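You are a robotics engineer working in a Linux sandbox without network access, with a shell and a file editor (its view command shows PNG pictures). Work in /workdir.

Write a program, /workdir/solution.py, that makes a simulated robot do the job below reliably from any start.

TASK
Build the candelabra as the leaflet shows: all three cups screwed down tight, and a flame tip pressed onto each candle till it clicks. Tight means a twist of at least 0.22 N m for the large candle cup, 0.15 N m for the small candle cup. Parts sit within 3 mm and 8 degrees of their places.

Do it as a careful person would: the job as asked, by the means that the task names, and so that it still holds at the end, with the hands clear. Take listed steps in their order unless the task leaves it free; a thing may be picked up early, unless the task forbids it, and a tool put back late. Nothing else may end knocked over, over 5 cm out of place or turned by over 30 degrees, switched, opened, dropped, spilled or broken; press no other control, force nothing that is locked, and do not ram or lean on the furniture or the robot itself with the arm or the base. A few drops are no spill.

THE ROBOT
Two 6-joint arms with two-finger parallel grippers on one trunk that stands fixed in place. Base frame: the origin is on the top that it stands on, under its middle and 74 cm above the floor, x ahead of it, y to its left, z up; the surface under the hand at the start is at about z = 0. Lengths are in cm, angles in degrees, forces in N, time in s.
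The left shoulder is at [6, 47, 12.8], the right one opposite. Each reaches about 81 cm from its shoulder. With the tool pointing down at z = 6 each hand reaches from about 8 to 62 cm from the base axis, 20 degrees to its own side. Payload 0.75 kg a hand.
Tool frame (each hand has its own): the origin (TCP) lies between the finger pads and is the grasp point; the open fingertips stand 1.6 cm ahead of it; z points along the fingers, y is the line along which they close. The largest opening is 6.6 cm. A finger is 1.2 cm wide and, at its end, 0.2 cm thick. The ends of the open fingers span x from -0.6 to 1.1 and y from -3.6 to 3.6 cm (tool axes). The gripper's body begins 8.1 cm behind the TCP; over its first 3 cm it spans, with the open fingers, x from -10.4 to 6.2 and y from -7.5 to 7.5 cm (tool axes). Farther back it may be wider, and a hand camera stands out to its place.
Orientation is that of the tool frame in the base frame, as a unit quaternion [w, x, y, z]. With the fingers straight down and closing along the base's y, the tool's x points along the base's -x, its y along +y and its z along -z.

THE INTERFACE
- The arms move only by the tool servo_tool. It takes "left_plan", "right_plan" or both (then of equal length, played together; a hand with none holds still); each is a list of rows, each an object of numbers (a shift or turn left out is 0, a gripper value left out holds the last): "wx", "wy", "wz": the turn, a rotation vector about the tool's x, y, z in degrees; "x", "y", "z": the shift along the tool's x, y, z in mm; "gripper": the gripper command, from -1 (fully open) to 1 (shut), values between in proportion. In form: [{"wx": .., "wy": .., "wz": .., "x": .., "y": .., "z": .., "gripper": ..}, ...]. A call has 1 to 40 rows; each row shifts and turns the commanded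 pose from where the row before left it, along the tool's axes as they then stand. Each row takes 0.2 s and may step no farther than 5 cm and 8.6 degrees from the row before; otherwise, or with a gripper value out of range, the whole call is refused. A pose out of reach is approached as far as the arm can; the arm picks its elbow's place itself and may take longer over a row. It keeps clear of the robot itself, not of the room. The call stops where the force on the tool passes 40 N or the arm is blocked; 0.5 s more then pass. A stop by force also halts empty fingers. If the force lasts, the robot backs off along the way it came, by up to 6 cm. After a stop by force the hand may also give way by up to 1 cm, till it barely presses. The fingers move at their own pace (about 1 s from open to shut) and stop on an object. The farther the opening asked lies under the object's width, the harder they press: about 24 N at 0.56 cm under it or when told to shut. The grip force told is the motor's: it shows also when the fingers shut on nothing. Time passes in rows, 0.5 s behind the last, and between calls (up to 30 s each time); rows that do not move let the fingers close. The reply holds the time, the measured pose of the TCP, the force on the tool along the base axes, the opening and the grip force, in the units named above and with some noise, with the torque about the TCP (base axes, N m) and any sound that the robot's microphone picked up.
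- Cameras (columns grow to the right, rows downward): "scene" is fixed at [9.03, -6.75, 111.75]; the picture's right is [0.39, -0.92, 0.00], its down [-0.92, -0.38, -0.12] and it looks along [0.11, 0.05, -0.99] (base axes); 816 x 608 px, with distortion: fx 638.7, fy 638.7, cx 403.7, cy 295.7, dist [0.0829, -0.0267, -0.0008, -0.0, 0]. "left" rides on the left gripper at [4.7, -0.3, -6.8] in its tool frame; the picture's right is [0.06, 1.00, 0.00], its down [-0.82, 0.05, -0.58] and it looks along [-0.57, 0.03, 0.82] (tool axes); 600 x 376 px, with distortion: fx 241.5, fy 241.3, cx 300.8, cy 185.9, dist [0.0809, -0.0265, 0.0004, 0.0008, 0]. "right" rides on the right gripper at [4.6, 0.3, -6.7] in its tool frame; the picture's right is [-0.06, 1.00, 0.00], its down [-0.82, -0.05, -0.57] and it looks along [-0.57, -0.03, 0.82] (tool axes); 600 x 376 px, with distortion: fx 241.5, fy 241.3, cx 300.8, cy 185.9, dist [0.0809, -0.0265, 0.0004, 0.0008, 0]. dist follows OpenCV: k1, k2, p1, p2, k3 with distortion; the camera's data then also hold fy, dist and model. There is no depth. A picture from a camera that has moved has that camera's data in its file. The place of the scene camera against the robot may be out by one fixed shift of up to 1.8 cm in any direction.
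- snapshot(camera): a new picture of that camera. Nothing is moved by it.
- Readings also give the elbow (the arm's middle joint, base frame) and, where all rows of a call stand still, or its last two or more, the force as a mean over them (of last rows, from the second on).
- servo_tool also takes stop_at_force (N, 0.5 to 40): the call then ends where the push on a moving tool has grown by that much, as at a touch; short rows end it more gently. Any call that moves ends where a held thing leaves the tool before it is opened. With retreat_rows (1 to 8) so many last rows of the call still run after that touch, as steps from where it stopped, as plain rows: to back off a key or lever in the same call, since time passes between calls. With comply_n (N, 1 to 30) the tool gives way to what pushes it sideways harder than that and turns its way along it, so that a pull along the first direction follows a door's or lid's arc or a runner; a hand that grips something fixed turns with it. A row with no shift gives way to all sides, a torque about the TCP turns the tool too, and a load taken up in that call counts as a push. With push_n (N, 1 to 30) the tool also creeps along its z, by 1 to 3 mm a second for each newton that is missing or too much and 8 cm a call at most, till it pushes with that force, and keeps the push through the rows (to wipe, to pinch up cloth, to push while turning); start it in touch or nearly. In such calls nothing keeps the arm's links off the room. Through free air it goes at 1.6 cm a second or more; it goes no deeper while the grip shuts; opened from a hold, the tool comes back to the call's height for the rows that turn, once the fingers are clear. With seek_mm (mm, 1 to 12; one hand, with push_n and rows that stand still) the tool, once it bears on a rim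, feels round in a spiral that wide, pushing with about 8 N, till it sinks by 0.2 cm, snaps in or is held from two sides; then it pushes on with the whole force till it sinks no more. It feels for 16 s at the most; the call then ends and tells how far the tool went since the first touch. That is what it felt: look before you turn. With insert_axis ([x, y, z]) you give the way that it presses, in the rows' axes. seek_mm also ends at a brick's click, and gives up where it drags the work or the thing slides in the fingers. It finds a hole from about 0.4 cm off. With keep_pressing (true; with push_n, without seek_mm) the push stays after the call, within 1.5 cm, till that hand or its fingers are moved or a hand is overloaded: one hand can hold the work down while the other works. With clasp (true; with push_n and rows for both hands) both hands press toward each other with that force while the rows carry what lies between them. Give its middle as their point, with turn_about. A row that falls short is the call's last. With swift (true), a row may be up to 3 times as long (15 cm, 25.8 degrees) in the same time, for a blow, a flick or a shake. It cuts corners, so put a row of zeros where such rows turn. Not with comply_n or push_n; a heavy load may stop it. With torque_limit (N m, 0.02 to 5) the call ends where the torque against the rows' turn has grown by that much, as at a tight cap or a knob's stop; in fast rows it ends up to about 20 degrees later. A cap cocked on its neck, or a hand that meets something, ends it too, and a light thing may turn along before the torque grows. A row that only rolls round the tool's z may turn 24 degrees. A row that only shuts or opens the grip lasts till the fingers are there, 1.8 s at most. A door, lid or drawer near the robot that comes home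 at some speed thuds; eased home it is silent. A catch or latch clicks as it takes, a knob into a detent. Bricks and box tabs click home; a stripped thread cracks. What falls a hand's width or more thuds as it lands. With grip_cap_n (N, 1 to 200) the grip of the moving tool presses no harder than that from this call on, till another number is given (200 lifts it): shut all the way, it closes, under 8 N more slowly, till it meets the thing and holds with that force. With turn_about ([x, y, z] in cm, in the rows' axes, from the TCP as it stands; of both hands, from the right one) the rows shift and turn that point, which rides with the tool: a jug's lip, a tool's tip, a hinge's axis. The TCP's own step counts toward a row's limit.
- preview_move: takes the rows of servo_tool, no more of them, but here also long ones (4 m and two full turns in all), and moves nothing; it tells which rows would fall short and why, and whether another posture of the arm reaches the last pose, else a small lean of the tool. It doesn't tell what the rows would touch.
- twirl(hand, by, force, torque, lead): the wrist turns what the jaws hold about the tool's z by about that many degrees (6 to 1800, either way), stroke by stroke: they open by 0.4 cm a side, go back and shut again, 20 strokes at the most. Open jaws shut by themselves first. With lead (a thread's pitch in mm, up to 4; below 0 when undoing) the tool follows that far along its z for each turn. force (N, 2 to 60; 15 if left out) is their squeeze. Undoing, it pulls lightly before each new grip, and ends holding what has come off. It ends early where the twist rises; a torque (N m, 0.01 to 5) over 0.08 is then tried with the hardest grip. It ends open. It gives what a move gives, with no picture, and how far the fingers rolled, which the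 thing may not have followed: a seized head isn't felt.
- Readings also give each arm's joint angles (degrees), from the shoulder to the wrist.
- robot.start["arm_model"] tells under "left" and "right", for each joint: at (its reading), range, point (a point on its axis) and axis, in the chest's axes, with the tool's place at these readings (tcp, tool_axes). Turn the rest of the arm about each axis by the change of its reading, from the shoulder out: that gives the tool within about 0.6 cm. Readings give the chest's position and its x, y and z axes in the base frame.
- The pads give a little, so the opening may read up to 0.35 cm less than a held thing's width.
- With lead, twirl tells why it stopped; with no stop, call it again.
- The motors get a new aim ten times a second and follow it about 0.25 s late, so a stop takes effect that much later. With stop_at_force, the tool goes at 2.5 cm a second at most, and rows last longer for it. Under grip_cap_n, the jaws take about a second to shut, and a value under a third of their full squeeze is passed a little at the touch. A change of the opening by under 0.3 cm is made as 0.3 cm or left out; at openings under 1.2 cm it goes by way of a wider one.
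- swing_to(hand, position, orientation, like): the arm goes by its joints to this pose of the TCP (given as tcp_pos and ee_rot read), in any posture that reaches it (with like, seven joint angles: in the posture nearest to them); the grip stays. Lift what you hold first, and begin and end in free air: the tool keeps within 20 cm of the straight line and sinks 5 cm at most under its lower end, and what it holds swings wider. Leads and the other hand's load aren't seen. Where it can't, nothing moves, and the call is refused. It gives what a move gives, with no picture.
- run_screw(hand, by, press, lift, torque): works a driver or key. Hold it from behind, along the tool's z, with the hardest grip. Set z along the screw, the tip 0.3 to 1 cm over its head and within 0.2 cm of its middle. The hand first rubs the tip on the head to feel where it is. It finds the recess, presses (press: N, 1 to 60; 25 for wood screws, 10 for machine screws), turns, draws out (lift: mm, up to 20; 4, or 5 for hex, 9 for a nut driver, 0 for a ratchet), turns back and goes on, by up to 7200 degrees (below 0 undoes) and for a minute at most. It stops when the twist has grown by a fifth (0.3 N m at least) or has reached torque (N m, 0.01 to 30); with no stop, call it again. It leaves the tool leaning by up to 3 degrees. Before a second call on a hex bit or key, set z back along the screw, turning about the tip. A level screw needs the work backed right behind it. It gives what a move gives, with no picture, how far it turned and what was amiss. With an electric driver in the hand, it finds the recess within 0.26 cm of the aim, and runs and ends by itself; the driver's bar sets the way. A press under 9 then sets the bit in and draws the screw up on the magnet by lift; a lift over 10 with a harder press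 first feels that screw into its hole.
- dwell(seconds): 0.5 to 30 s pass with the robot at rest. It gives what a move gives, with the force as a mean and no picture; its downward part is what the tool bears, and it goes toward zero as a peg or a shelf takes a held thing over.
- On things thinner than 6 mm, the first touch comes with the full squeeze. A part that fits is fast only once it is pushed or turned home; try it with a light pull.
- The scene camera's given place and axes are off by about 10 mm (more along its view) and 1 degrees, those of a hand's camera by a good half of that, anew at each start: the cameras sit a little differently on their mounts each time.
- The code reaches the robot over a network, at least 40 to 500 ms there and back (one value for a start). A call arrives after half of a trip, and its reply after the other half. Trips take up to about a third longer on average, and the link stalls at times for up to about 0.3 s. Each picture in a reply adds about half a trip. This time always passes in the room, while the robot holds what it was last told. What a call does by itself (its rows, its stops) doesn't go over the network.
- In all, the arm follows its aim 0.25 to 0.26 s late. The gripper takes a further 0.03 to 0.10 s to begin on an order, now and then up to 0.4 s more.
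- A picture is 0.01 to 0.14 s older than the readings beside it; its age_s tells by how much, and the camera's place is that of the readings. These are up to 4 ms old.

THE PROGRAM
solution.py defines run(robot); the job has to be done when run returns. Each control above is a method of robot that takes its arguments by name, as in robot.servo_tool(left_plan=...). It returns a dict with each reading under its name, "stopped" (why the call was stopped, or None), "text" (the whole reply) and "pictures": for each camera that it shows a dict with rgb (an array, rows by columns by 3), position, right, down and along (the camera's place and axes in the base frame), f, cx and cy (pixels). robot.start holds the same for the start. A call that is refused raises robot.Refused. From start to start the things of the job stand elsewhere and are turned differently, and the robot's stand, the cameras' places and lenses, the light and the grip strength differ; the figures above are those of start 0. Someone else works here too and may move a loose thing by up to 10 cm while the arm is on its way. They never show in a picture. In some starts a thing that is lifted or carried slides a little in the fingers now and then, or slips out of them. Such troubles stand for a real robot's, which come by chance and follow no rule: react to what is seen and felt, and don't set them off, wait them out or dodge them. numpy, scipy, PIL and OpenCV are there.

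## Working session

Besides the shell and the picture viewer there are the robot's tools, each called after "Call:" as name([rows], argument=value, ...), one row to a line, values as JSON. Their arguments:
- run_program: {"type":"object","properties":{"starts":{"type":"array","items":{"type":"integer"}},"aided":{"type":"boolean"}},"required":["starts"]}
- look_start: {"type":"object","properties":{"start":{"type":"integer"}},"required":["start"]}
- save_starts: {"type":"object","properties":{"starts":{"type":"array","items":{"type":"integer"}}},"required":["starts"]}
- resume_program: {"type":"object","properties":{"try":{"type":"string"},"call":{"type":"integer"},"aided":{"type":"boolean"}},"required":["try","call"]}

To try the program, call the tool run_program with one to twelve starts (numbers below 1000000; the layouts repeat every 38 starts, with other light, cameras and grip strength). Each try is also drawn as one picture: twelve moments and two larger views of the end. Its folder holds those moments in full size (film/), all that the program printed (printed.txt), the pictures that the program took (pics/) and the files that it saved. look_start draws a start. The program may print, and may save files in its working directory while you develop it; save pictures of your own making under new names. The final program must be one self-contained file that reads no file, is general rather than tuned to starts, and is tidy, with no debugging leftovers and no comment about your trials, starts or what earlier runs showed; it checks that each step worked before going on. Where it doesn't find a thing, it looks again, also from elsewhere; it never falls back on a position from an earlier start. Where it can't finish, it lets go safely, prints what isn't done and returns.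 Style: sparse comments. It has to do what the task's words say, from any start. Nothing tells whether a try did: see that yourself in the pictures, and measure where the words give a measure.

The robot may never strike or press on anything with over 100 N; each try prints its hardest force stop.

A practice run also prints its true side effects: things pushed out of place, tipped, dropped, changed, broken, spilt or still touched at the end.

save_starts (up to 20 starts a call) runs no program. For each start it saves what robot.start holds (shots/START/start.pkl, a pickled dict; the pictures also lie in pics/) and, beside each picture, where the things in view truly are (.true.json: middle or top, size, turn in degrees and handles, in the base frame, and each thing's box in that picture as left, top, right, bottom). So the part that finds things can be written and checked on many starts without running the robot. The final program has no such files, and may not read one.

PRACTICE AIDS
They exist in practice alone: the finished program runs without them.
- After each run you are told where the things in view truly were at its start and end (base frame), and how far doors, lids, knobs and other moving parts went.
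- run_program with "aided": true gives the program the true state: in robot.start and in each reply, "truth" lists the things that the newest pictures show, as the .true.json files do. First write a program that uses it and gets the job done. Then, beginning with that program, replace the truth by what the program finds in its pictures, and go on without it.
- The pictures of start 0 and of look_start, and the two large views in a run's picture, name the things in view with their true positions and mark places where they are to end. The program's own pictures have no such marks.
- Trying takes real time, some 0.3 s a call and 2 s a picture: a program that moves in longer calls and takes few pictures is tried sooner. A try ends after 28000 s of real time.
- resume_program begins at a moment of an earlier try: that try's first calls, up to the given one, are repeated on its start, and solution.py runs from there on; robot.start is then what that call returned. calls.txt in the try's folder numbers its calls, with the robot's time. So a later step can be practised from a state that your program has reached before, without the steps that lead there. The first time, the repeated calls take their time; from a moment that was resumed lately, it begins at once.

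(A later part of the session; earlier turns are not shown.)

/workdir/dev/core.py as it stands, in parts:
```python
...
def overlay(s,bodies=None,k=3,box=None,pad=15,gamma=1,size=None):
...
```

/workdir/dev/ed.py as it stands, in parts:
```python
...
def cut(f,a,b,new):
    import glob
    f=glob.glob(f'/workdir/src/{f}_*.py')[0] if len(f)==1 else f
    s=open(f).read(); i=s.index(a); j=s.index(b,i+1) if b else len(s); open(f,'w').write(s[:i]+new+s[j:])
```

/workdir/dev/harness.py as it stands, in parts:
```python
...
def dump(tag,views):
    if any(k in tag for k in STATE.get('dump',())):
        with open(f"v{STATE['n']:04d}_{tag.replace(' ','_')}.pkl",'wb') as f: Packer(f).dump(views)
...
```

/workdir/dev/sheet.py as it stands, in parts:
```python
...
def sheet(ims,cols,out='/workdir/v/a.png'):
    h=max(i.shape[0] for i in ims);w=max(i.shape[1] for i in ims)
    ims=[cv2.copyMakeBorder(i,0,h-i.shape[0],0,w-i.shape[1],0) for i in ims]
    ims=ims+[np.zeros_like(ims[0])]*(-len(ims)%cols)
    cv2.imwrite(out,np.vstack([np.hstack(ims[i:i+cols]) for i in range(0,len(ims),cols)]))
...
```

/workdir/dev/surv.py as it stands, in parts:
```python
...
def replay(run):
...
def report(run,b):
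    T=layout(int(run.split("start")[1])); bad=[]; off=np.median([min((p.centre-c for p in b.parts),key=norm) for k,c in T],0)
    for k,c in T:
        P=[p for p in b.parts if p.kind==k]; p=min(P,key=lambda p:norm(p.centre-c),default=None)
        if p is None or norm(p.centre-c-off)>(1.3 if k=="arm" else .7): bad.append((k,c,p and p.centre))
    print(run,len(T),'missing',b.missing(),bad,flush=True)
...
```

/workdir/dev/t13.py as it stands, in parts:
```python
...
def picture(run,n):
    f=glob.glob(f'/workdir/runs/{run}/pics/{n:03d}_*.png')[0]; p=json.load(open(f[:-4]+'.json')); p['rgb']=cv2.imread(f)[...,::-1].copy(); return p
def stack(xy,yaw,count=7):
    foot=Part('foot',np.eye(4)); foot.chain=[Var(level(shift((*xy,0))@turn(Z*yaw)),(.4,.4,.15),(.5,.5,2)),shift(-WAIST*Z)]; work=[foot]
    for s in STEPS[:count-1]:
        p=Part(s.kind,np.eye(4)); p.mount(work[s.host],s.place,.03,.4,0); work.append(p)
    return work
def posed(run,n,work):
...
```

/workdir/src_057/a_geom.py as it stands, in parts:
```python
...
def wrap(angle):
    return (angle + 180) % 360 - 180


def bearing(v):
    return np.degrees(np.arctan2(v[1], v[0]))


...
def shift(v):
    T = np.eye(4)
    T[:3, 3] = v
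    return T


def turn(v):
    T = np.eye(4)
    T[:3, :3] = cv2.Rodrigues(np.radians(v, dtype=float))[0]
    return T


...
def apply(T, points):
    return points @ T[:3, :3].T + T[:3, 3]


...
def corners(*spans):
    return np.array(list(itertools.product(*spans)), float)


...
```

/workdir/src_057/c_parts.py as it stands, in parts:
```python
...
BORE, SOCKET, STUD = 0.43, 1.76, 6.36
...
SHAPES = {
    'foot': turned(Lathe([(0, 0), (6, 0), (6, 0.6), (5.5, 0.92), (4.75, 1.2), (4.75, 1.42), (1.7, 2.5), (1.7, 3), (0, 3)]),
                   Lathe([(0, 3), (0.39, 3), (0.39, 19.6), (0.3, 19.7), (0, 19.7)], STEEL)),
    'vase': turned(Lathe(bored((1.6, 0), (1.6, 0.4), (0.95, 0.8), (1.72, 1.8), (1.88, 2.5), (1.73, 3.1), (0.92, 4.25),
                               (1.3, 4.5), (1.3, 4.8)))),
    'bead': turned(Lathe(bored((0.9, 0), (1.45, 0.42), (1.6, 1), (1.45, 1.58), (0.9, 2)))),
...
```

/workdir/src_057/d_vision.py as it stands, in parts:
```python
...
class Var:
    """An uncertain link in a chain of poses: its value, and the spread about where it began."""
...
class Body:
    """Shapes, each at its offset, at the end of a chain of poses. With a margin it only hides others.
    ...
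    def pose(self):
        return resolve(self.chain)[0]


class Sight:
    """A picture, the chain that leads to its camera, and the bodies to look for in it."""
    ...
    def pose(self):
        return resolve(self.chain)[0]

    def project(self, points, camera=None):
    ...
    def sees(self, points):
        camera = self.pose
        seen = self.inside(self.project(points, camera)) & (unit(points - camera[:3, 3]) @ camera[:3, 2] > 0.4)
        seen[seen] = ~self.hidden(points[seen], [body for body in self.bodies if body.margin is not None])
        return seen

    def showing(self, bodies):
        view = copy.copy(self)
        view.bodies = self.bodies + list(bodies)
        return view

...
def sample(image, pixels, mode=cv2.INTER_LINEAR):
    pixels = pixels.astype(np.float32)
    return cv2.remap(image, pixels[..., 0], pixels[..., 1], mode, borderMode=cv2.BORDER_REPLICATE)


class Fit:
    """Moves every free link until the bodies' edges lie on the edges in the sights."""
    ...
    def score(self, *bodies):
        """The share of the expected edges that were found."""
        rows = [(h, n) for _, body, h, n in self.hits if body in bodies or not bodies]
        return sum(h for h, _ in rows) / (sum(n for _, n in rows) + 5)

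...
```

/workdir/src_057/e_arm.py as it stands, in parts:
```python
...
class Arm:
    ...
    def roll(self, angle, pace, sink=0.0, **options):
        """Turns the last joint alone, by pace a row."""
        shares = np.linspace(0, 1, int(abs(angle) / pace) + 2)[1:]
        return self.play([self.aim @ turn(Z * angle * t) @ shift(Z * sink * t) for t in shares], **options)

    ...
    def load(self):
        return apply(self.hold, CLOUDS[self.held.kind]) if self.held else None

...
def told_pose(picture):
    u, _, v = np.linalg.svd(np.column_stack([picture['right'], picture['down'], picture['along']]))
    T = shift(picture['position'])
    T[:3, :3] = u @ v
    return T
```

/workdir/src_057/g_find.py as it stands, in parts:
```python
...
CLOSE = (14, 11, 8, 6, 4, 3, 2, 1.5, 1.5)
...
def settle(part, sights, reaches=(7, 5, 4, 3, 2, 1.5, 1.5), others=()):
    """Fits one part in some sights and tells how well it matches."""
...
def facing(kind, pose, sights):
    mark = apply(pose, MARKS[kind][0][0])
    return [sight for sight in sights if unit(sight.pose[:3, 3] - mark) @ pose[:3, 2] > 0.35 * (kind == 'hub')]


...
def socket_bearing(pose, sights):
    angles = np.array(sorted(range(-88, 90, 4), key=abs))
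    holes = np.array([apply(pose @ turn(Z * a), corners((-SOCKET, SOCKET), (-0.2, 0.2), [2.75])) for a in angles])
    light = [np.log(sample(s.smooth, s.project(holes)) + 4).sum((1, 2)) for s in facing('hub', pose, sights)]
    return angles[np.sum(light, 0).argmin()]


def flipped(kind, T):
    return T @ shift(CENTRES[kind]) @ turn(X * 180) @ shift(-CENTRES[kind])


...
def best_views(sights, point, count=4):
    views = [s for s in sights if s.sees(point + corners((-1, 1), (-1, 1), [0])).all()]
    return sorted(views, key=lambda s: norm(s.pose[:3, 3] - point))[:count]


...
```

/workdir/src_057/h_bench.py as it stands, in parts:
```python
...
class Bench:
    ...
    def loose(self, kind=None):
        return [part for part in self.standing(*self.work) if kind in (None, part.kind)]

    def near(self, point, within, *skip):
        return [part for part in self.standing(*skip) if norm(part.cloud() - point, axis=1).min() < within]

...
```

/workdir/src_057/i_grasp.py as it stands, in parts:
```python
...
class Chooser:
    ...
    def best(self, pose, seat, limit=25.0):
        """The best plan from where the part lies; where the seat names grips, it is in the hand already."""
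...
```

View /workdir/v/b.png

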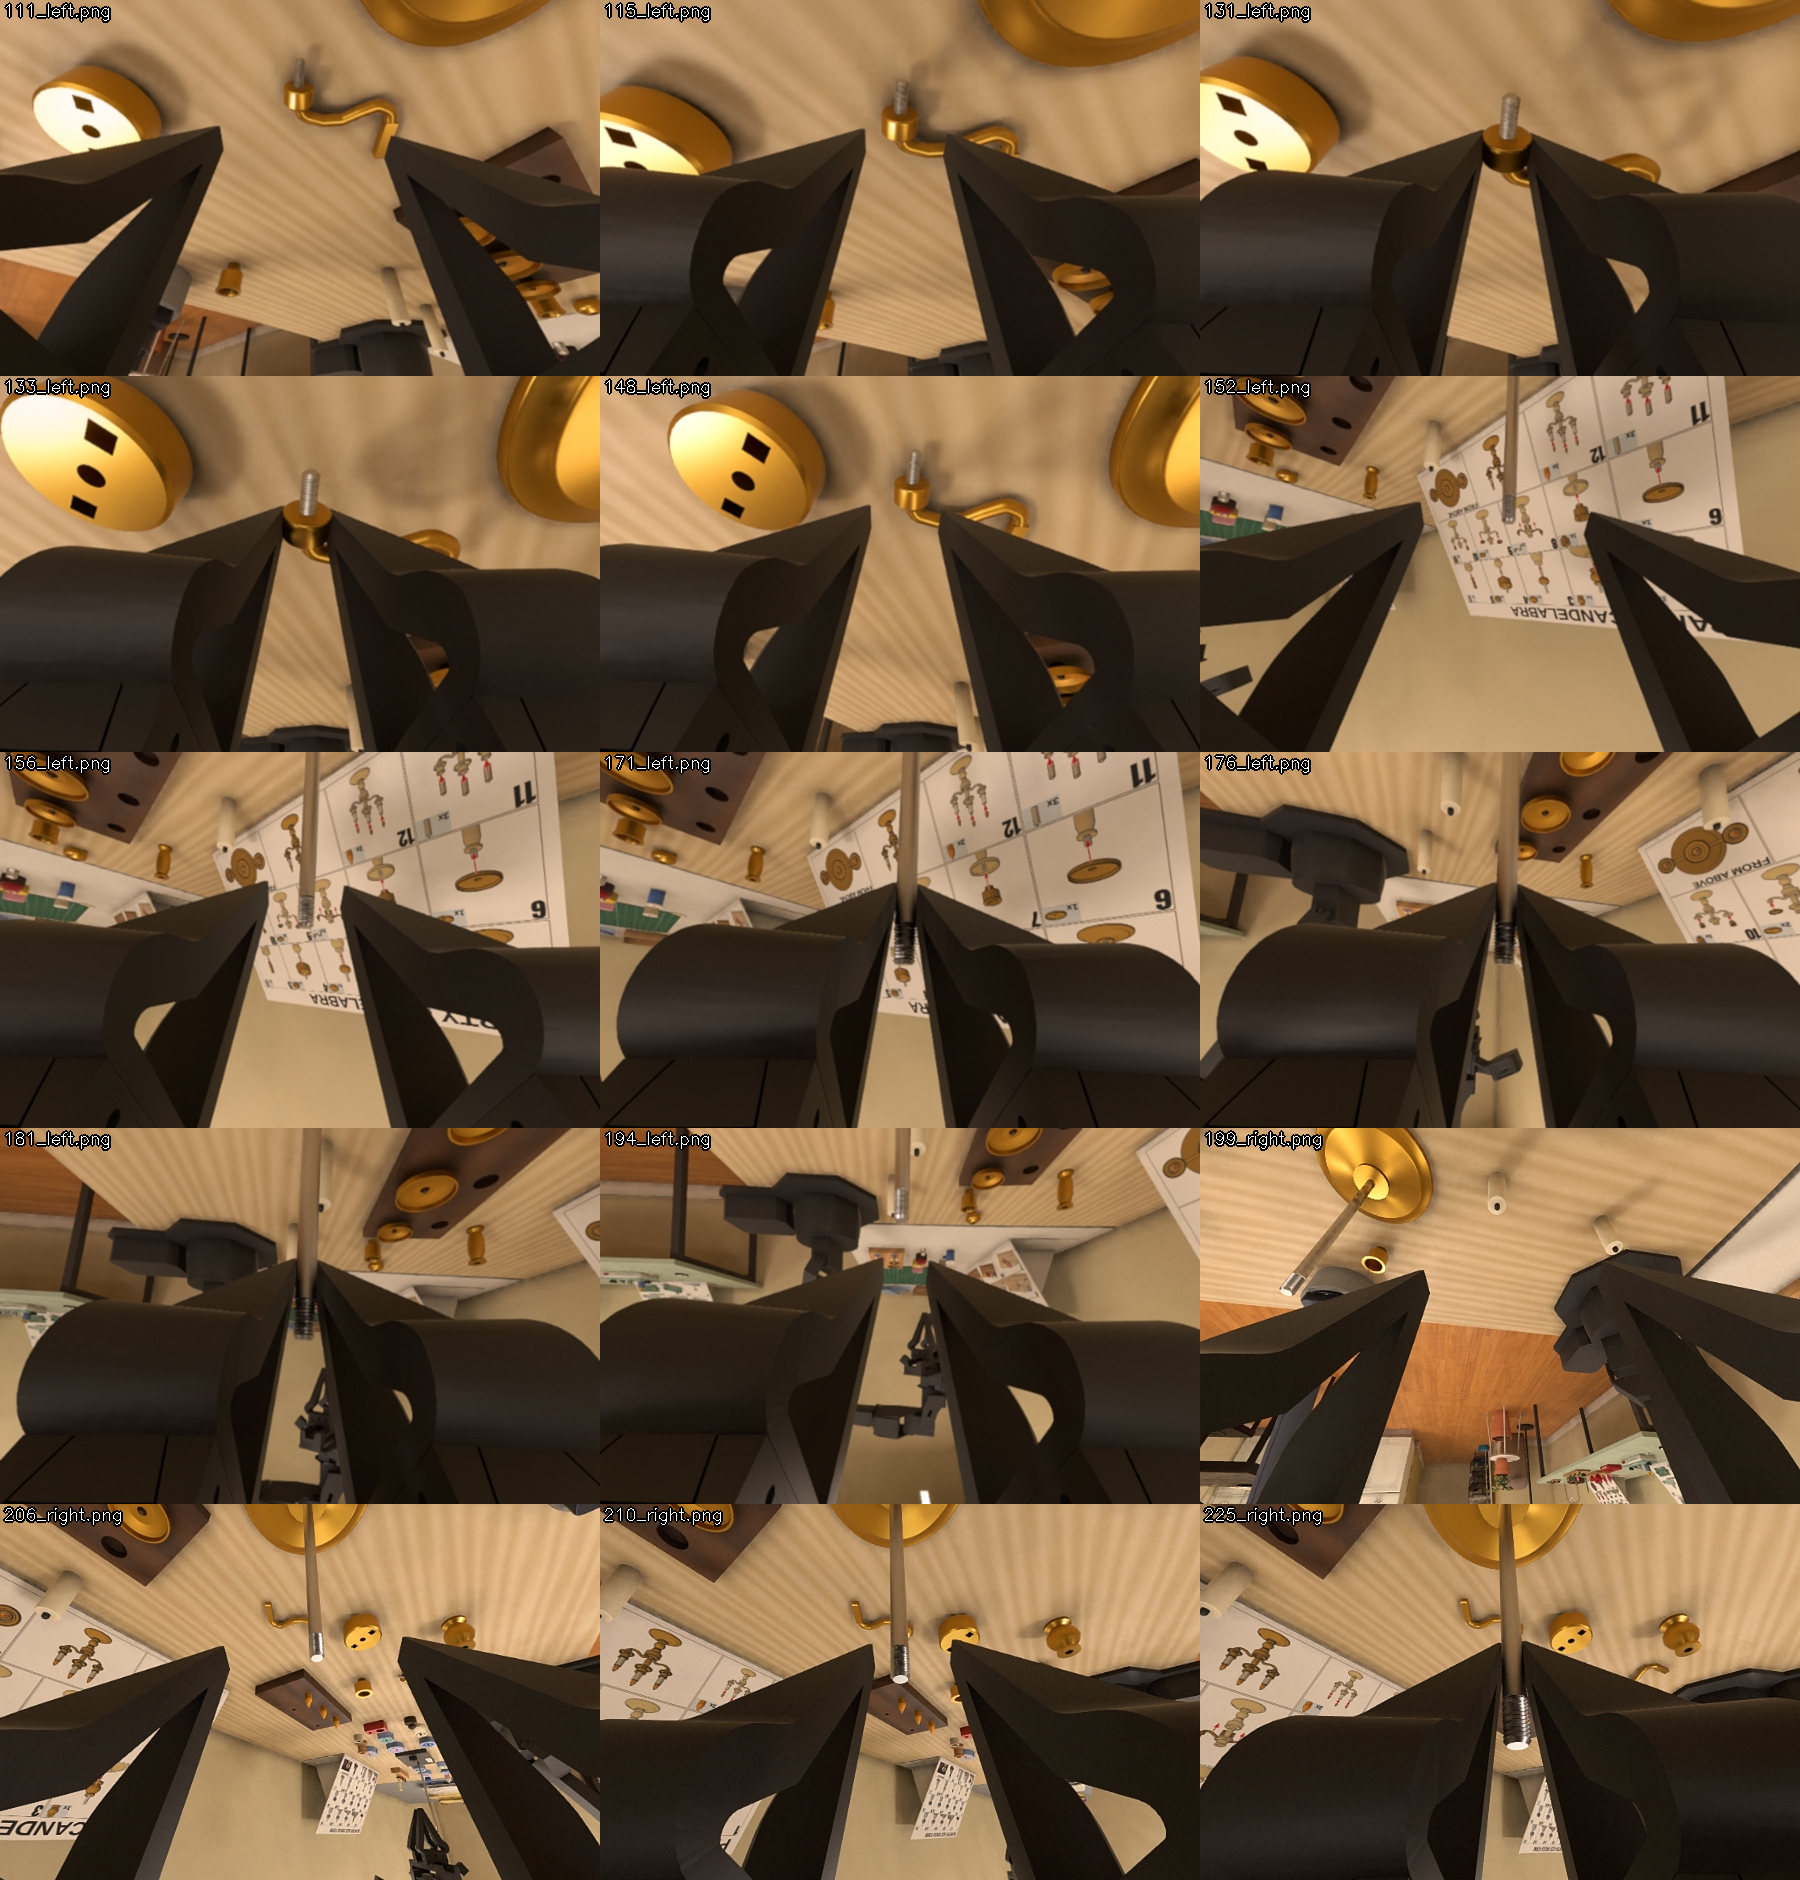

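View /workdir/v/a.png

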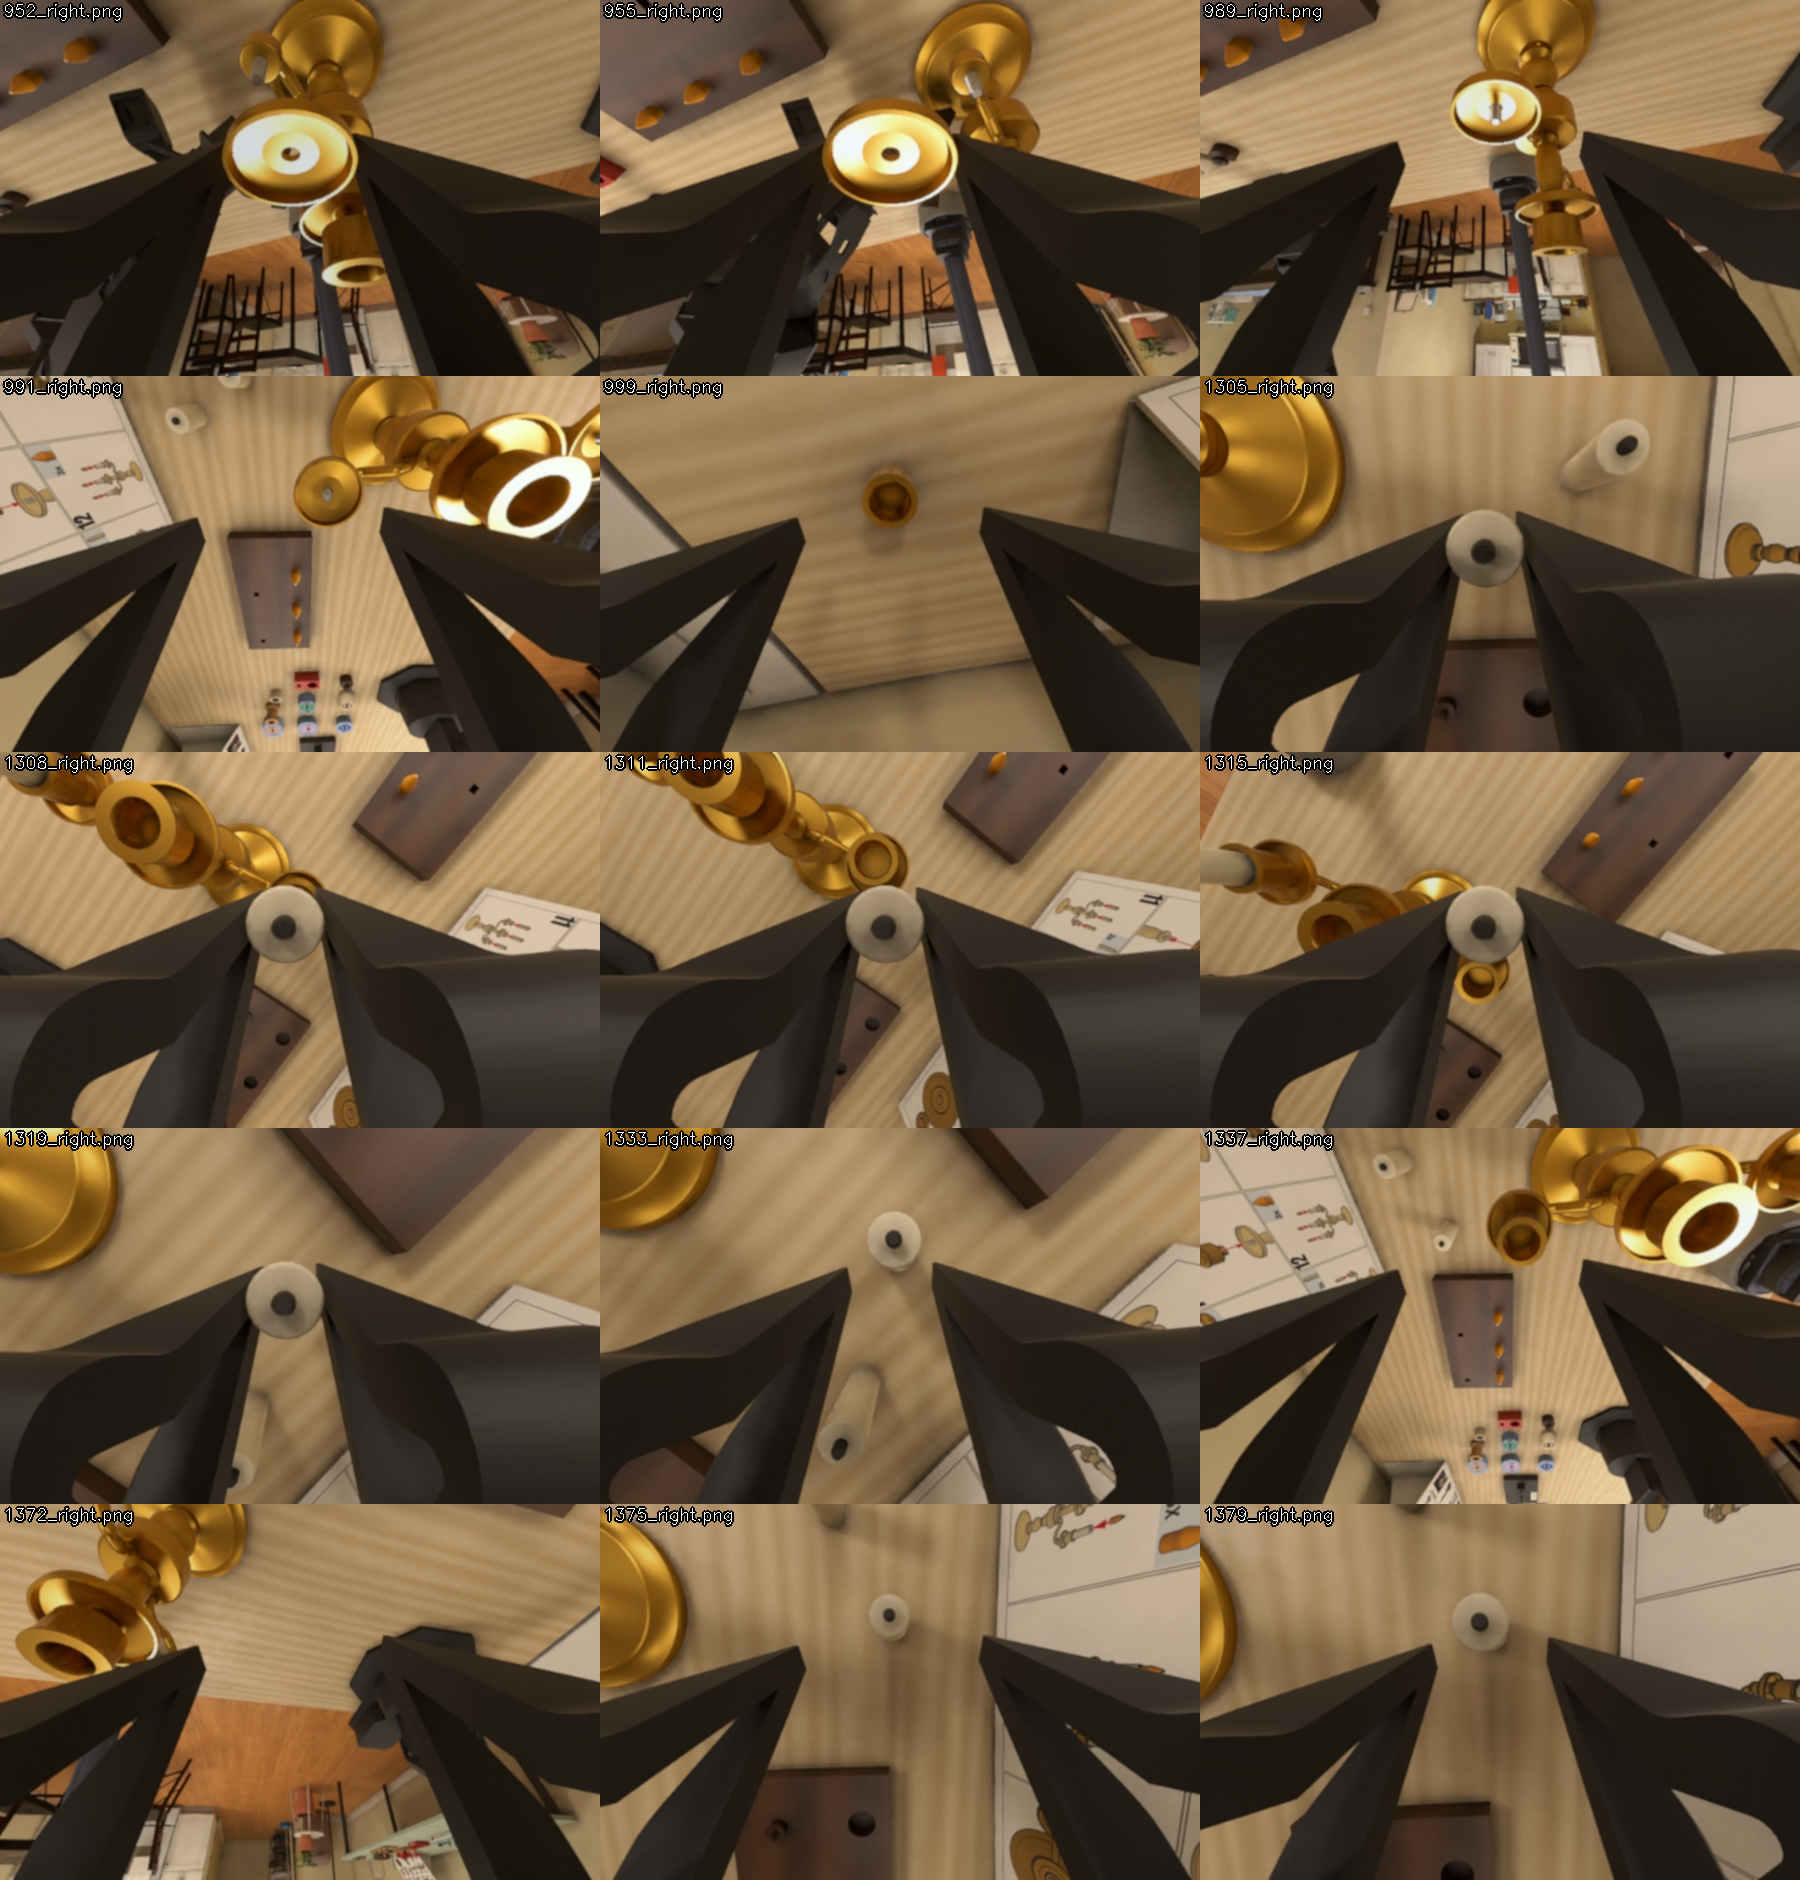

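```bash
cd /workdir && grep -n "socket_bearing" src/*.py; ls -d runs/052_* runs/055_* runs/049_* | tr '\n' ' '; grep -h "CONFIRM large cup" runs/055_start*/debug.txt runs/049_start*/debug.txt | cut -c1-220 | head -4; cat > dev/t14.py <<'EOF'
import sys; sys.path.insert(0,'/workdir/dev')
from t13 import *
ENDS={304:(22,-9.9,4),305:(22.6,8.2,8),306:(23.6,-10.5,8),307:(22.5,-10.7,4),308:(23.2,6.7,11),309:(20.6,9.6,15),310:(23.7,-9.2,18),311:(23.3,-9.7,10),312:(23.5,7.1,12),313:(24.1,-9.3,13),314:(23,-7.5,18),315:(22.7,-9.2,18)}
out=[]
for n,(x,y,yaw) in list(ENDS.items())[int(sys.argv[1])::2]:
    run=f'057_start{n}'; ns=sorted({int(os.path.basename(f).split('_')[0]) for f in glob.glob(f'/workdir/runs/{run}/pics/*.png')})
    for a,b,c in zip(ns,ns[1:],ns[2:]):
        if b-a>=22 and 250<b<900:
            for k in (b,c):
                p=picture(run,k); s=Sight(p,[told_pose(p)]); top=np.array([[x,y,12.55]])
                if not s.sees(top)[0] or norm(s.pose[:3,3]-top[0])>30: continue
                work=stack((x,y),0,4); s,sc=posed(run,k,work)
                cam=Var(s.pose,.1,.3); v=Sight(p,[cam]); B=[Body(SHAPES[q.kind][:1],[q.pose]) for q in work]; f=Fit([v.showing(B)],CLOSE[4:])
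                print(n,k,round(sc,2),round(f.score(B[3]),2),flush=True)
                if f.score(B[3])>.4: out.append((n,k,yaw,work[3].pose,cam.T))
pickle.dump(out,open(f'/tmp/hubs{sys.argv[1]}.pkl','wb'))
EOF
(timeout 400 python3 dev/t14.py 0 > /tmp/h0.txt & timeout 400 python3 dev/t14.py 1 > /tmp/h1.txt; wait); wc -l /tmp/h0.txt /tmp/h1.txt
```

```text
src/g_find.py:232:        part.chain[-1] = part.chain[-1] @ turn(Z * socket_bearing(part.pose, sights))
src/g_find.py:250:        pose = pose @ turn(Z * socket_bearing(pose, sights))
src/g_find.py:260:def socket_bearing(pose, sights):
src/j_skills.py:172:            footing.T = footing.T @ turn(Z * socket_bearing(self.work[3].pose, sights))
runs/049_start107 runs/049_start109 runs/049_start111 runs/049_start113 runs/049_start114 runs/049_start117 runs/049_start120 runs/049_start121 runs/049_start122 runs/049_start123 runs/049_start153 runs/052_start125 runs/052_start126 runs/052_start127 runs/052_start129 runs/052_start147 runs/052_start149 runs/052_start152 runs/052_start159 runs/052_start191 runs/052_start200 runs/052_start208 runs/052_start217 runs/055_start127 runs/055_start147 runs/055_start152 runs/055_start157 runs/055_start191 runs/055_start208 #621 CONFIRM large cup 0.77 [-0.02  0.02  0.03  0.09 -0.08 -0.  ] [ 23.51 -10.33  20.4 ] [([22.6, -10.4, 20.3], 62.0, 0)] [([22.6, -10.4, 9.9], -45.0, 0)]
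#623 CONFIRM large cup 0.67 [-0.02 -0.02  0.01  0.41  0.06 -0.  ] [23.82 10.08 20.29] [([23.3, 10.4, 20.3], -169.0, 0)] [([23.3, 10.4, 9.9], -173.0, 0)]
#745 CONFIRM large cup 0.7 [-0.02 -0.01 -0.01 -0.04 -0.06 -0.  ] [ 22.91 -10.01  20.36] [([22.6, -10.0, 20.3], 144.0, 0)] [([22.6, -10.0, 9.9], 28.0, 0)]
#604 CONFIRM large cup 0.73 [-0.02 -0.01  0.01  0.25 -0.16 -0.  ] [20.21  8.84 20.45] [([20.0, 8.8, 20.3], 15.0, 0)] [([20.0, 8.8, 9.9], 94.0, 0)]
  45 /tmp/h0.txt
  49 /tmp/h1.txt
  94 total
```

```bash
cd /workdir && cat > dev/t15.py <<'EOF'
import sys; sys.path.insert(0,'/workdir/dev')
from t13 import *
D=pickle.load(open('/tmp/hubs0.pkl','rb'))+pickle.load(open('/tmp/hubs1.pkl','rb'))
def old(pose,sights):
    angles = np.array(sorted(range(-88, 90, 4), key=abs))
    holes = np.array([apply(pose @ turn(Z * a), corners((-SOCKET, SOCKET), (-0.2, 0.2), [2.75])) for a in angles])
    light = [np.log(sample(s.smooth, s.project(holes)) + 4).sum((1, 2)) for s in facing('hub', pose, sights)]
    return angles[np.sum(light, 0).argmin()]
def mk(k,mode):
    def new(pose,sights):
        angles=np.arange(0,360,4); dips=np.zeros(90)
        holes=np.array([apply(pose@turn(Z*a),corners([SOCKET],(-0.2,0.2),[2.75])) for a in angles])
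        for s in facing('hub',pose,sights):
            light=np.log(sample(s.smooth,s.project(holes))+4).sum((1,2))
            a,b=np.roll(light,k),np.roll(light,-k)
            dips+=((np.minimum(a,b) if mode=='min' else (a+b)/2)-light).clip(0)
        return wrap(2*angles[(dips[:45]+dips[45:]).argmax()])/2
    return new
F={'old':old,'min7':mk(7,'min'),'min6':mk(6,'min'),'min8':mk(8,'min'),'mean7':mk(7,'mean'),'src':socket_bearing}
rng=np.random.default_rng(0); bad={k:[] for k in F}; total=0
for n,k,yaw,pose,cam in D:
    s=Sight(picture(f'057_start{n}',k),[cam])
    if not facing('hub',pose,[s]): continue
    P=[shift(rng.normal(0,.07,3))@pose for _ in range(12)]; total+=12
    for name,f in F.items():
        e=np.array([wrap(2*(f(p,[s])-yaw))/2 for p in P])
        if (abs(e)>14).any(): bad[name].append((n,k,int((abs(e)>14).sum()),int(np.median(e))))
print(len(D),total)
for name in F: print(name,sum(b[2] for b in bad[name]),bad[name])
EOF
python3 dev/t15.py
```

```text
68 732
old 52 [(304, 494, 5, 10), (308, 378, 1, -7), (308, 504, 3, -11), (310, 450, 4, -14), (310, 664, 4, -10), (312, 477, 3, -8), (314, 562, 2, 14), (314, 715, 12, -46), (305, 896, 1, -4), (307, 641, 2, -8), (309, 522, 1, -9), (309, 583, 1, -11), (311, 487, 2, -10), (311, 611, 1, -10), (311, 779, 1, -14), (313, 448, 1, -9), (313, 669, 2, -13), (315, 637, 6, -20)]
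min7 29 [(304, 494, 1, 8), (304, 849, 1, -4), (306, 392, 1, -8), (308, 504, 4, -11), (308, 869, 1, -7), (310, 450, 6, -16), (310, 664, 1, -6), (314, 562, 4, 14), (314, 715, 1, 14), (305, 397, 1, -4), (309, 522, 1, -7), (311, 487, 1, -10), (311, 611, 1, -10), (313, 448, 1, -9), (313, 669, 1, -13), (315, 637, 3, -4)]
min6 27 [(304, 494, 1, 10), (306, 388, 1, -8), (306, 392, 1, -8), (308, 378, 2, -11), (308, 448, 1, -7), (308, 504, 3, -11), (308, 869, 1, -9), (310, 450, 5, -14), (310, 664, 1, -6), (314, 562, 2, 14), (305, 397, 1, -6), (309, 522, 2, -7), (311, 487, 1, -10), (313, 448, 1, -9), (313, 669, 1, -13), (315, 637, 3, 2)]
min8 46 [(304, 494, 3, 8), (304, 849, 1, -4), (308, 378, 2, -9), (308, 504, 4, -11), (308, 869, 1, -11), (310, 450, 6, -16), (310, 664, 12, -30), (314, 562, 3, 14), (314, 715, 6, 14), (307, 641, 2, -8), (309, 583, 1, -11), (311, 611, 1, -10), (313, 448, 1, -13), (313, 669, 1, -13), (315, 637, 2, 0)]
mean7 20 [(304, 494, 1, 8), (308, 378, 1, -7), (308, 504, 1, -11), (308, 869, 2, -7), (310, 450, 5, -14), (314, 562, 2, 14), (314, 715, 2, 14), (305, 896, 2, -4), (311, 611, 1, -10), (313, 448, 1, -9), (313, 669, 1, -11), (315, 637, 1, 0)]
src 52 [(304, 494, 5, 10), (308, 378, 1, -7), (308, 504, 3, -11), (310, 450, 4, -14), (310, 664, 4, -10), (312, 477, 3, -8), (314, 562, 2, 14), (314, 715, 12, -46), (305, 896, 1, -4), (307, 641, 2, -8), (309, 522, 1, -9), (309, 583, 1, -11), (311, 487, 2, -10), (311, 611, 1, -10), (311, 779, 1, -14), (313, 448, 1, -9), (313, 669, 2, -13), (315, 637, 6, -20)]
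```

```bash
cd /workdir && sed -i 's/(abs(e)>14)/(abs(e+5)>24)/g' dev/t15.py && sed -i "s/'min8':mk(8,'min'),/'min5':mk(5,'min'),'mean6':mk(6,'mean'),/" dev/t15.py && sed -i 's/range(12)\]; total+=12/range(30)]; total+=30/' dev/t15.py && python3 dev/t15.py
```

```text
68 1830
old 52 [(310, 664, 9, -10), (314, 562, 1, 14), (314, 715, 30, -50), (305, 896, 1, -4), (315, 634, 1, -2), (315, 637, 10, -2)]
min7 16 [(304, 849, 3, -4), (310, 664, 7, -10), (314, 562, 1, 14), (314, 715, 1, 14), (315, 634, 1, -2), (315, 637, 3, -2)]
min6 9 [(304, 849, 1, -4), (310, 664, 2, -8), (314, 562, 1, 14), (314, 715, 1, 14), (315, 637, 4, 2)]
min5 24 [(304, 849, 1, -2), (310, 664, 2, -10), (312, 477, 12, 0), (314, 562, 1, 14), (315, 637, 8, 2)]
mean6 19 [(304, 849, 1, -4), (308, 869, 7, -9), (310, 664, 2, -6), (314, 562, 1, 14), (314, 715, 2, 14), (305, 896, 2, -4), (315, 637, 4, 2)]
mean7 26 [(304, 849, 2, -4), (308, 869, 7, -7), (310, 664, 3, -6), (314, 562, 1, 14), (314, 715, 6, 14), (305, 896, 2, -4), (315, 637, 5, -2)]
src 52 [(310, 664, 9, -10), (314, 562, 1, 14), (314, 715, 30, -50), (305, 896, 1, -4), (315, 634, 1, -2), (315, 637, 10, -2)]
```

```bash
cd /workdir && cat > dev/t16.py <<'EOF'
import sys; sys.path.insert(0,'/workdir/dev')
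from t13 import *
D=pickle.load(open('/tmp/hubs0.pkl','rb'))+pickle.load(open('/tmp/hubs1.pkl','rb')); ims=[]
for n,k,yaw,pose,cam in D:
    if (n,k) in ((310,664),(315,637),(304,849),(314,562),(314,715),(312,477),(308,869),(315,634)):
        s=Sight(picture(f'057_start{n}',k),[cam]); ims.append(lab(overlay(s,[Body(SHAPES['hub'],[pose@turn(Z*yaw)])],size=420,pad=12),f'{n} {k}'))
sheet(ims,4)
EOF
python3 dev/t16.py
```

```text
(no output)
```

View /workdir/v/a.png

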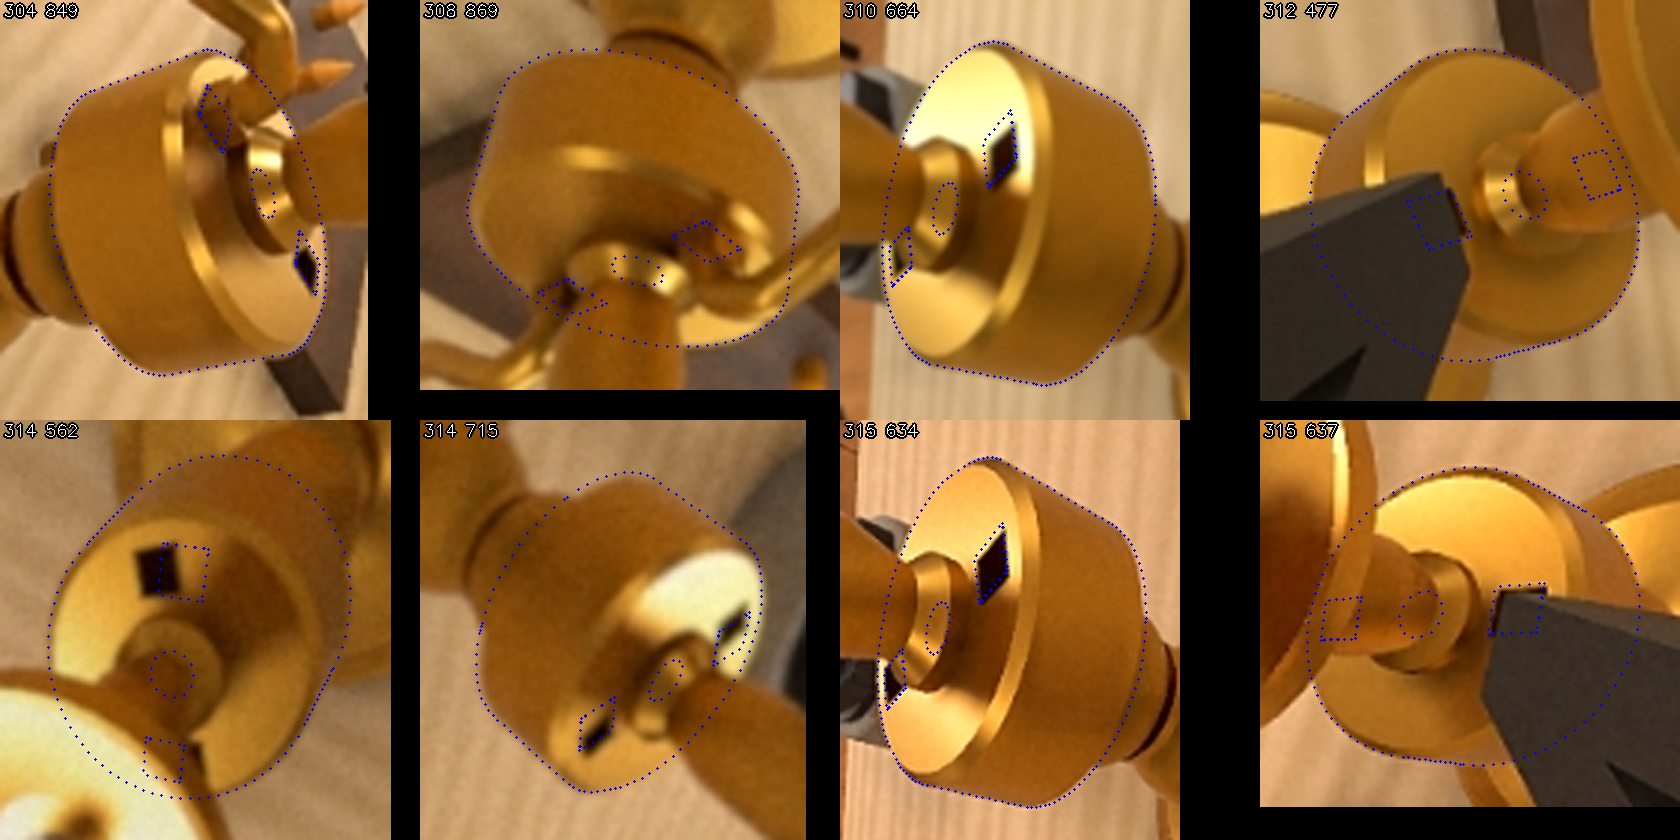

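```bash
cd /workdir && cat > dev/t15.py <<'EOF'
import sys; sys.path.insert(0,'/workdir/dev')
from t13 import *
D=pickle.load(open('/tmp/hubs0.pkl','rb'))+pickle.load(open('/tmp/hubs1.pkl','rb'))
def old(pose,sights):
    angles = np.array(sorted(range(-88, 90, 4), key=abs))
    holes = np.array([apply(pose @ turn(Z * a), corners((-SOCKET, SOCKET), (-0.2, 0.2), [2.75])) for a in angles])
    light = [np.log(sample(s.smooth, s.project(holes)) + 4).sum((1, 2)) for s in facing('hub', pose, sights)]
    return angles[np.sum(light, 0).argmin()]
def mk(k,mode,ch,rad):
    def new(pose,sights):
        angles=np.arange(0,360,4); dips=np.zeros(90)
        holes=np.array([apply(pose@turn(Z*a),corners(SOCKET+np.array(rad),(-0.15,0.15),[2.75])) for a in angles])
        for s in facing('hub',pose,sights):
            L=np.log(sample(s.smooth,s.project(holes))[...,ch]+4).mean(2)
            light=L.reshape(90,len(rad),2).min(1).mean(1) if mode!='avg' else L.mean(1)
            a,b=np.roll(light,k),np.roll(light,-k)
            dips+=(np.minimum(a,b)-light).clip(0) if mode!='abs' else -light
        return wrap(2*angles[(dips[:45]+dips[45:]).argmax()])/2
    return new
R,A=slice(0,1),slice(0,3)
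F={'old':old,'R6':mk(6,'min',R,[0]),'R7':mk(7,'min',R,[0]),'R7rad':mk(7,'min',R,[-.2,0,.2]),'R7avg':mk(7,'avg',R,[-.2,.2]),'Rabs':mk(7,'abs',R,[0]),'Rabsrad':mk(7,'abs',R,[-.2,0,.2]),'src':socket_bearing}
rng=np.random.default_rng(0); bad={k:[] for k in F}; total=0; sd={k:[] for k in F}
for n,k,yaw,pose,cam in D:
    s=Sight(picture(f'057_start{n}',k),[cam])
    if not facing('hub',pose,[s]) or (n,k) in ((312,477),(315,637)) or k>800: continue
    P=[shift(rng.normal(0,.08,3))@pose for _ in range(30)]; total+=30
    for name,f in F.items():
        e=np.array([wrap(2*(f(p,[s])-yaw))/2 for p in P]); sd[name].append(np.median(abs(e-np.median(e))))
        if (abs(e+5)>28).any(): bad[name].append((n,k,int((abs(e+5)>28).sum()),int(np.median(e))))
print(len(D),total)
for name in F: print(name,round(np.mean(sd[name]),1),sum(b[2] for b in bad[name]),bad[name])
EOF
python3 dev/t15.py; sed -n 215,240p src/g_find.py
```

```text
68 1680
old 1.2 45 [(310, 664, 12, -26), (314, 715, 30, -50), (307, 454, 1, 0), (315, 634, 2, -2)]
R6 0.7 3 [(310, 664, 3, -6)]
R7 0.5 4 [(310, 664, 3, -6), (310, 667, 1, -10)]
R7rad 0.6 0 []
R7avg 0.6 5 [(310, 664, 3, -6), (310, 667, 2, -18)]
Rabs 0.6 5 [(310, 664, 3, -6), (314, 715, 2, 10)]
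Rabsrad 0.6 2 [(314, 715, 2, 10)]
src 1.2 45 [(310, 664, 12, -26), (314, 715, 30, -50), (307, 454, 1, 0), (315, 634, 2, -2)]
    for spread in (0.8, 0.7, 0.6, 0.5, 0.4, 0.3, 0.25, 0.2, 0.15) if free else (0.4, 0.2):
        jitter = dice.normal(size=(23, 6)) * spread * [1, 1, free, 17 * free, 17 * free, 17 * free]
        nudges = np.array([np.eye(4)] + [motion(v) for v in jitter])
        pivots = np.array([shift(apply(T, CENTRES[kind])) for T in poses])[:, None]
        tries = pivots @ nudges @ np.linalg.inv(pivots) @ poses[:, None]
        misses = mismatch(kind, tries.reshape(-1, 4, 4), spots).reshape(len(poses), -1)
        poses = tries[np.arange(len(poses)), misses.argmin(1)]
    return list(zip(misses.min(1), poses))


def settle(part, sights, reaches=(7, 5, 4, 3, 2, 1.5, 1.5), others=()):
    """Fits one part in some sights and tells how well it matches."""
    if not sights:
        return 0
    body = part.body()
    views = [sight.showing([body] + [other.body(0) for other in others]) for sight in sights]
    if part.kind == 'hub':
        part.chain[-1] = part.chain[-1] @ turn(Z * socket_bearing(part.pose, sights))
    score = Fit(views, reaches).score()
    if part.kind not in MARKS:
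        return score
    shown = marked(part.kind, part.pose, views)
    if shown is None and not marked(part.kind, flipped(part.kind, part.pose), views):
        return score
    return score * (1.1 if shown else 0.3)
```

```bash
cd /workdir && python3 - <<'EOF'
import sys; sys.path.insert(0,'dev')
from ed import *
cut('g','def socket_bearing(pose, sights):','def flipped(','''def socket_bearing(pose, sights):
    """The turn of a hub that lays its sockets on spots darker than its top to both sides; red shows them best."""
    patch, dips = corners(SOCKET + np.array([-0.2, 0, 0.2]), (-0.15, 0.15), [2.75]), np.zeros(90)
    holes = np.array([apply(pose @ turn(Z * angle), patch) for angle in range(0, 360, 4)])
    for sight in facing('hub', pose, sights):
        light = np.log(sample(sight.smooth, sight.project(holes))[..., 0] + 4).reshape(90, 3, 2).min(1).mean(1)
        dips += (np.minimum(np.roll(light, 7), np.roll(light, -7)) - light).clip(0)
    return wrap(8 * (dips[:45] + dips[45:]).argmax()) / 2


''')
EOF
grep -n "def corners" -A3 src/a_geom.py; python3 dev/t15.py | tail -1; cat dev/t9.py; ls runs/*/log.pkl | wc -l
```

```text
90:def corners(*spans):
91-    return np.array(list(itertools.product(*spans)), float)
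92-
93-
src 0.6 0 []
import sys; sys.path.insert(0,'/workdir/dev')
from surv import *
for run in sys.argv[1:]:
    t=time.time(); b=replay(run); report(run,b); print('   ',round(time.time()-t),[p.centre.round(1) for p in b.loose('flame')],[(p.kind,round(s,2)) for p in b.parts[1:] for s in [settle(p,best_views(b.S,p.centre),(2,1.5),b.near(p.centre,8,p))] if s<.6])
78
```

```bash
cd /workdir && cat dev/surv.py; ls -d runs/*/log.pkl | cut -d/ -f2 | tr '\n' ' '
```

```text
import sys; sys.path.insert(0,'/workdir/dev')
from core import *
import core,json
core.note=lambda *a:None
class FakeLink:
    def __init__(s,start): s.readings=start; s.entry=None; s.robot=None
    def call(s,name,**k): return {'pictures':{s.entry['cam']:s.entry['pic']}}
def layout(n):
    T={}
    for f in glob.glob(f'/workdir/shots/{n%38}/pics/*.true.json'):
        J=json.load(open(f)); J=J['things'] if isinstance(J,dict) else J
        for t in J:
            if t['name'] in KIND: T[(KIND[t['name']],*np.round(t['centre']))]=np.array(t['centre'])
    return [(k[0],v) for k,v in T.items()]
def replay(run):
    d=pickle.load(open(f'/workdir/runs/{run}/log.pkl','rb'))
    b=Builder(type('R',(),dict(start=d['start']))); link=FakeLink(d['start']); b.link=link
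    for a in b.arms: a.link=link; a.travel=lambda q:True
    def tour(k):
        S=[]
        for e in d['log'][:22]:
            link.entry=e; link.readings=e['state']; S.append(b.look(b.arms[e['cam']=='right']))
        b.S=S; return S
    b.tour=tour; b.revise0=b.revise; b.survey(); return b
def report(run,b):
    T=layout(int(run.split("start")[1])); bad=[]; off=np.median([min((p.centre-c for p in b.parts),key=norm) for k,c in T],0)
    for k,c in T:
        P=[p for p in b.parts if p.kind==k]; p=min(P,key=lambda p:norm(p.centre-c),default=None)
        if p is None or norm(p.centre-c-off)>(1.3 if k=="arm" else .7): bad.append((k,c,p and p.centre))
    print(run,len(T),'missing',b.missing(),bad,flush=True)
if __name__=='__main__':
    for run in sys.argv[1:]:
        t=time.time(); b=replay(run); report(run,b); print('   ',round(time.time()-t),[(p.kind,round(s,2)) for p in b.parts[1:] for s in [settle(p,best_views(b.S,p.centre),(2,1.5),b.near(p.centre,8,p))] if s<.6])
005_start1 006_start1 006_start115 006_start77 007_start2 011_start1 011_start2 011_start3 011_start40 012_start10 012_start18 012_start27 012_start3 012_start32 012_start39 013_start18 019_start18 032_start14 032_start2 032_start27 033_start14 033_start2 033_start27 042_start42 042_start43 042_start48 042_start56 042_start58 042_start61 042_start65 042_start70 042_start72 042_start74 044_start76 044_start79 044_start82 044_start83 044_start84 044_start85 044_start87 044_start88 044_start89 044_start91 046_start100 046_start101 046_start102 046_start104 046_start105 046_start106 046_start92 046_start93 046_start95 046_start97 046_start98 049_start107 049_start109 049_start111 049_start113 049_start114 049_start117 049_start120 049_start121 049_start122 049_start123 049_start153 051_start109 051_start111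 051_start121 051_start123 051_start43 051_start76 054_start208 055_start127 055_start147 055_start152 055_start157 055_start191 055_start208 
```

```bash
cd /workdir && cat > dev/t17.py <<'EOF'
import sys; sys.path.insert(0,'/workdir/dev')
from surv import *
for run in sys.argv[1:]:
    t=time.time(); b=replay(run); report(run,b)
    n=int(run.split('start')[1])%38; yaw=[t['yaw'] for f in glob.glob(f'/workdir/shots/{n}/pics/*.true.json') for J in [json.load(open(f))] for t in (J['things'] if isinstance(J,dict) else J) if t['name']=='arm hub'][:1]
    for p in b.loose('hub'): print('   hub',round(settle(p,best_views(b.S,p.centre),(2,1.5),b.near(p.centre,8,p)),2),[round(wrap(2*(bearing(p.pose[:,0])-y))/2) for y in yaw],round(time.time()-t),flush=True)
EOF
A=$(ls -d runs/04[2469]*/log.pkl runs/055*/log.pkl | cut -d/ -f2); (timeout 560 python3 dev/t17.py $(echo "$A" | awk 'NR%2==0') > /tmp/s0.txt 2>&1 & timeout 560 python3 dev/t17.py $(echo "$A" | awk 'NR%2==1') > /tmp/s1.txt 2>&1; wait); cat /tmp/s0.txt /tmp/s1.txt | paste - - | cut -c1-200
```

```text
042_start43 16 missing [] []	   hub 0.96 [0] 46
042_start56 16 missing [] []	   hub 1.0 [0] 47
042_start61 16 missing [] []	   hub 0.98 [0] 49
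042_start70 16 missing [] []	   hub 0.94 [0] 106
042_start74 16 missing [] []	   hub 0.99 [0] 47
044_start79 16 missing [] []	   hub 1.02 [1] 50
044_start83 16 missing [] []	   hub 1.01 [1] 50
044_start85 16 missing [] []	   hub 0.99 [0] 53
044_start88 16 missing [] []	   hub 0.97 [0] 50
044_start91 16 missing [] []	   hub 0.89 [0] 51
042_start42 16 missing [] []	   hub 0.92 [-1] 46
042_start48 16 missing [] []	   hub 0.97 [0] 52
042_start58 16 missing [] []	   hub 0.97 [0] 47
042_start65 16 missing [] []	   hub 1.0 [1] 47
042_start72 16 missing [] []	   hub 1.0 [0] 48
044_start76 16 missing [] []	   hub 0.95 [0] 52
044_start82 16 missing [] []	   hub 0.98 [0] 45
044_start84 16 missing [] []	   hub 0.85 [0] 48
044_start87 16 missing [] []	   hub 0.98 [0] 52
044_start89 16 missing [] []	   hub 0.94 [0] 50
046_start100 16 missing [] []	   hub 0.88 [-1] 55
```

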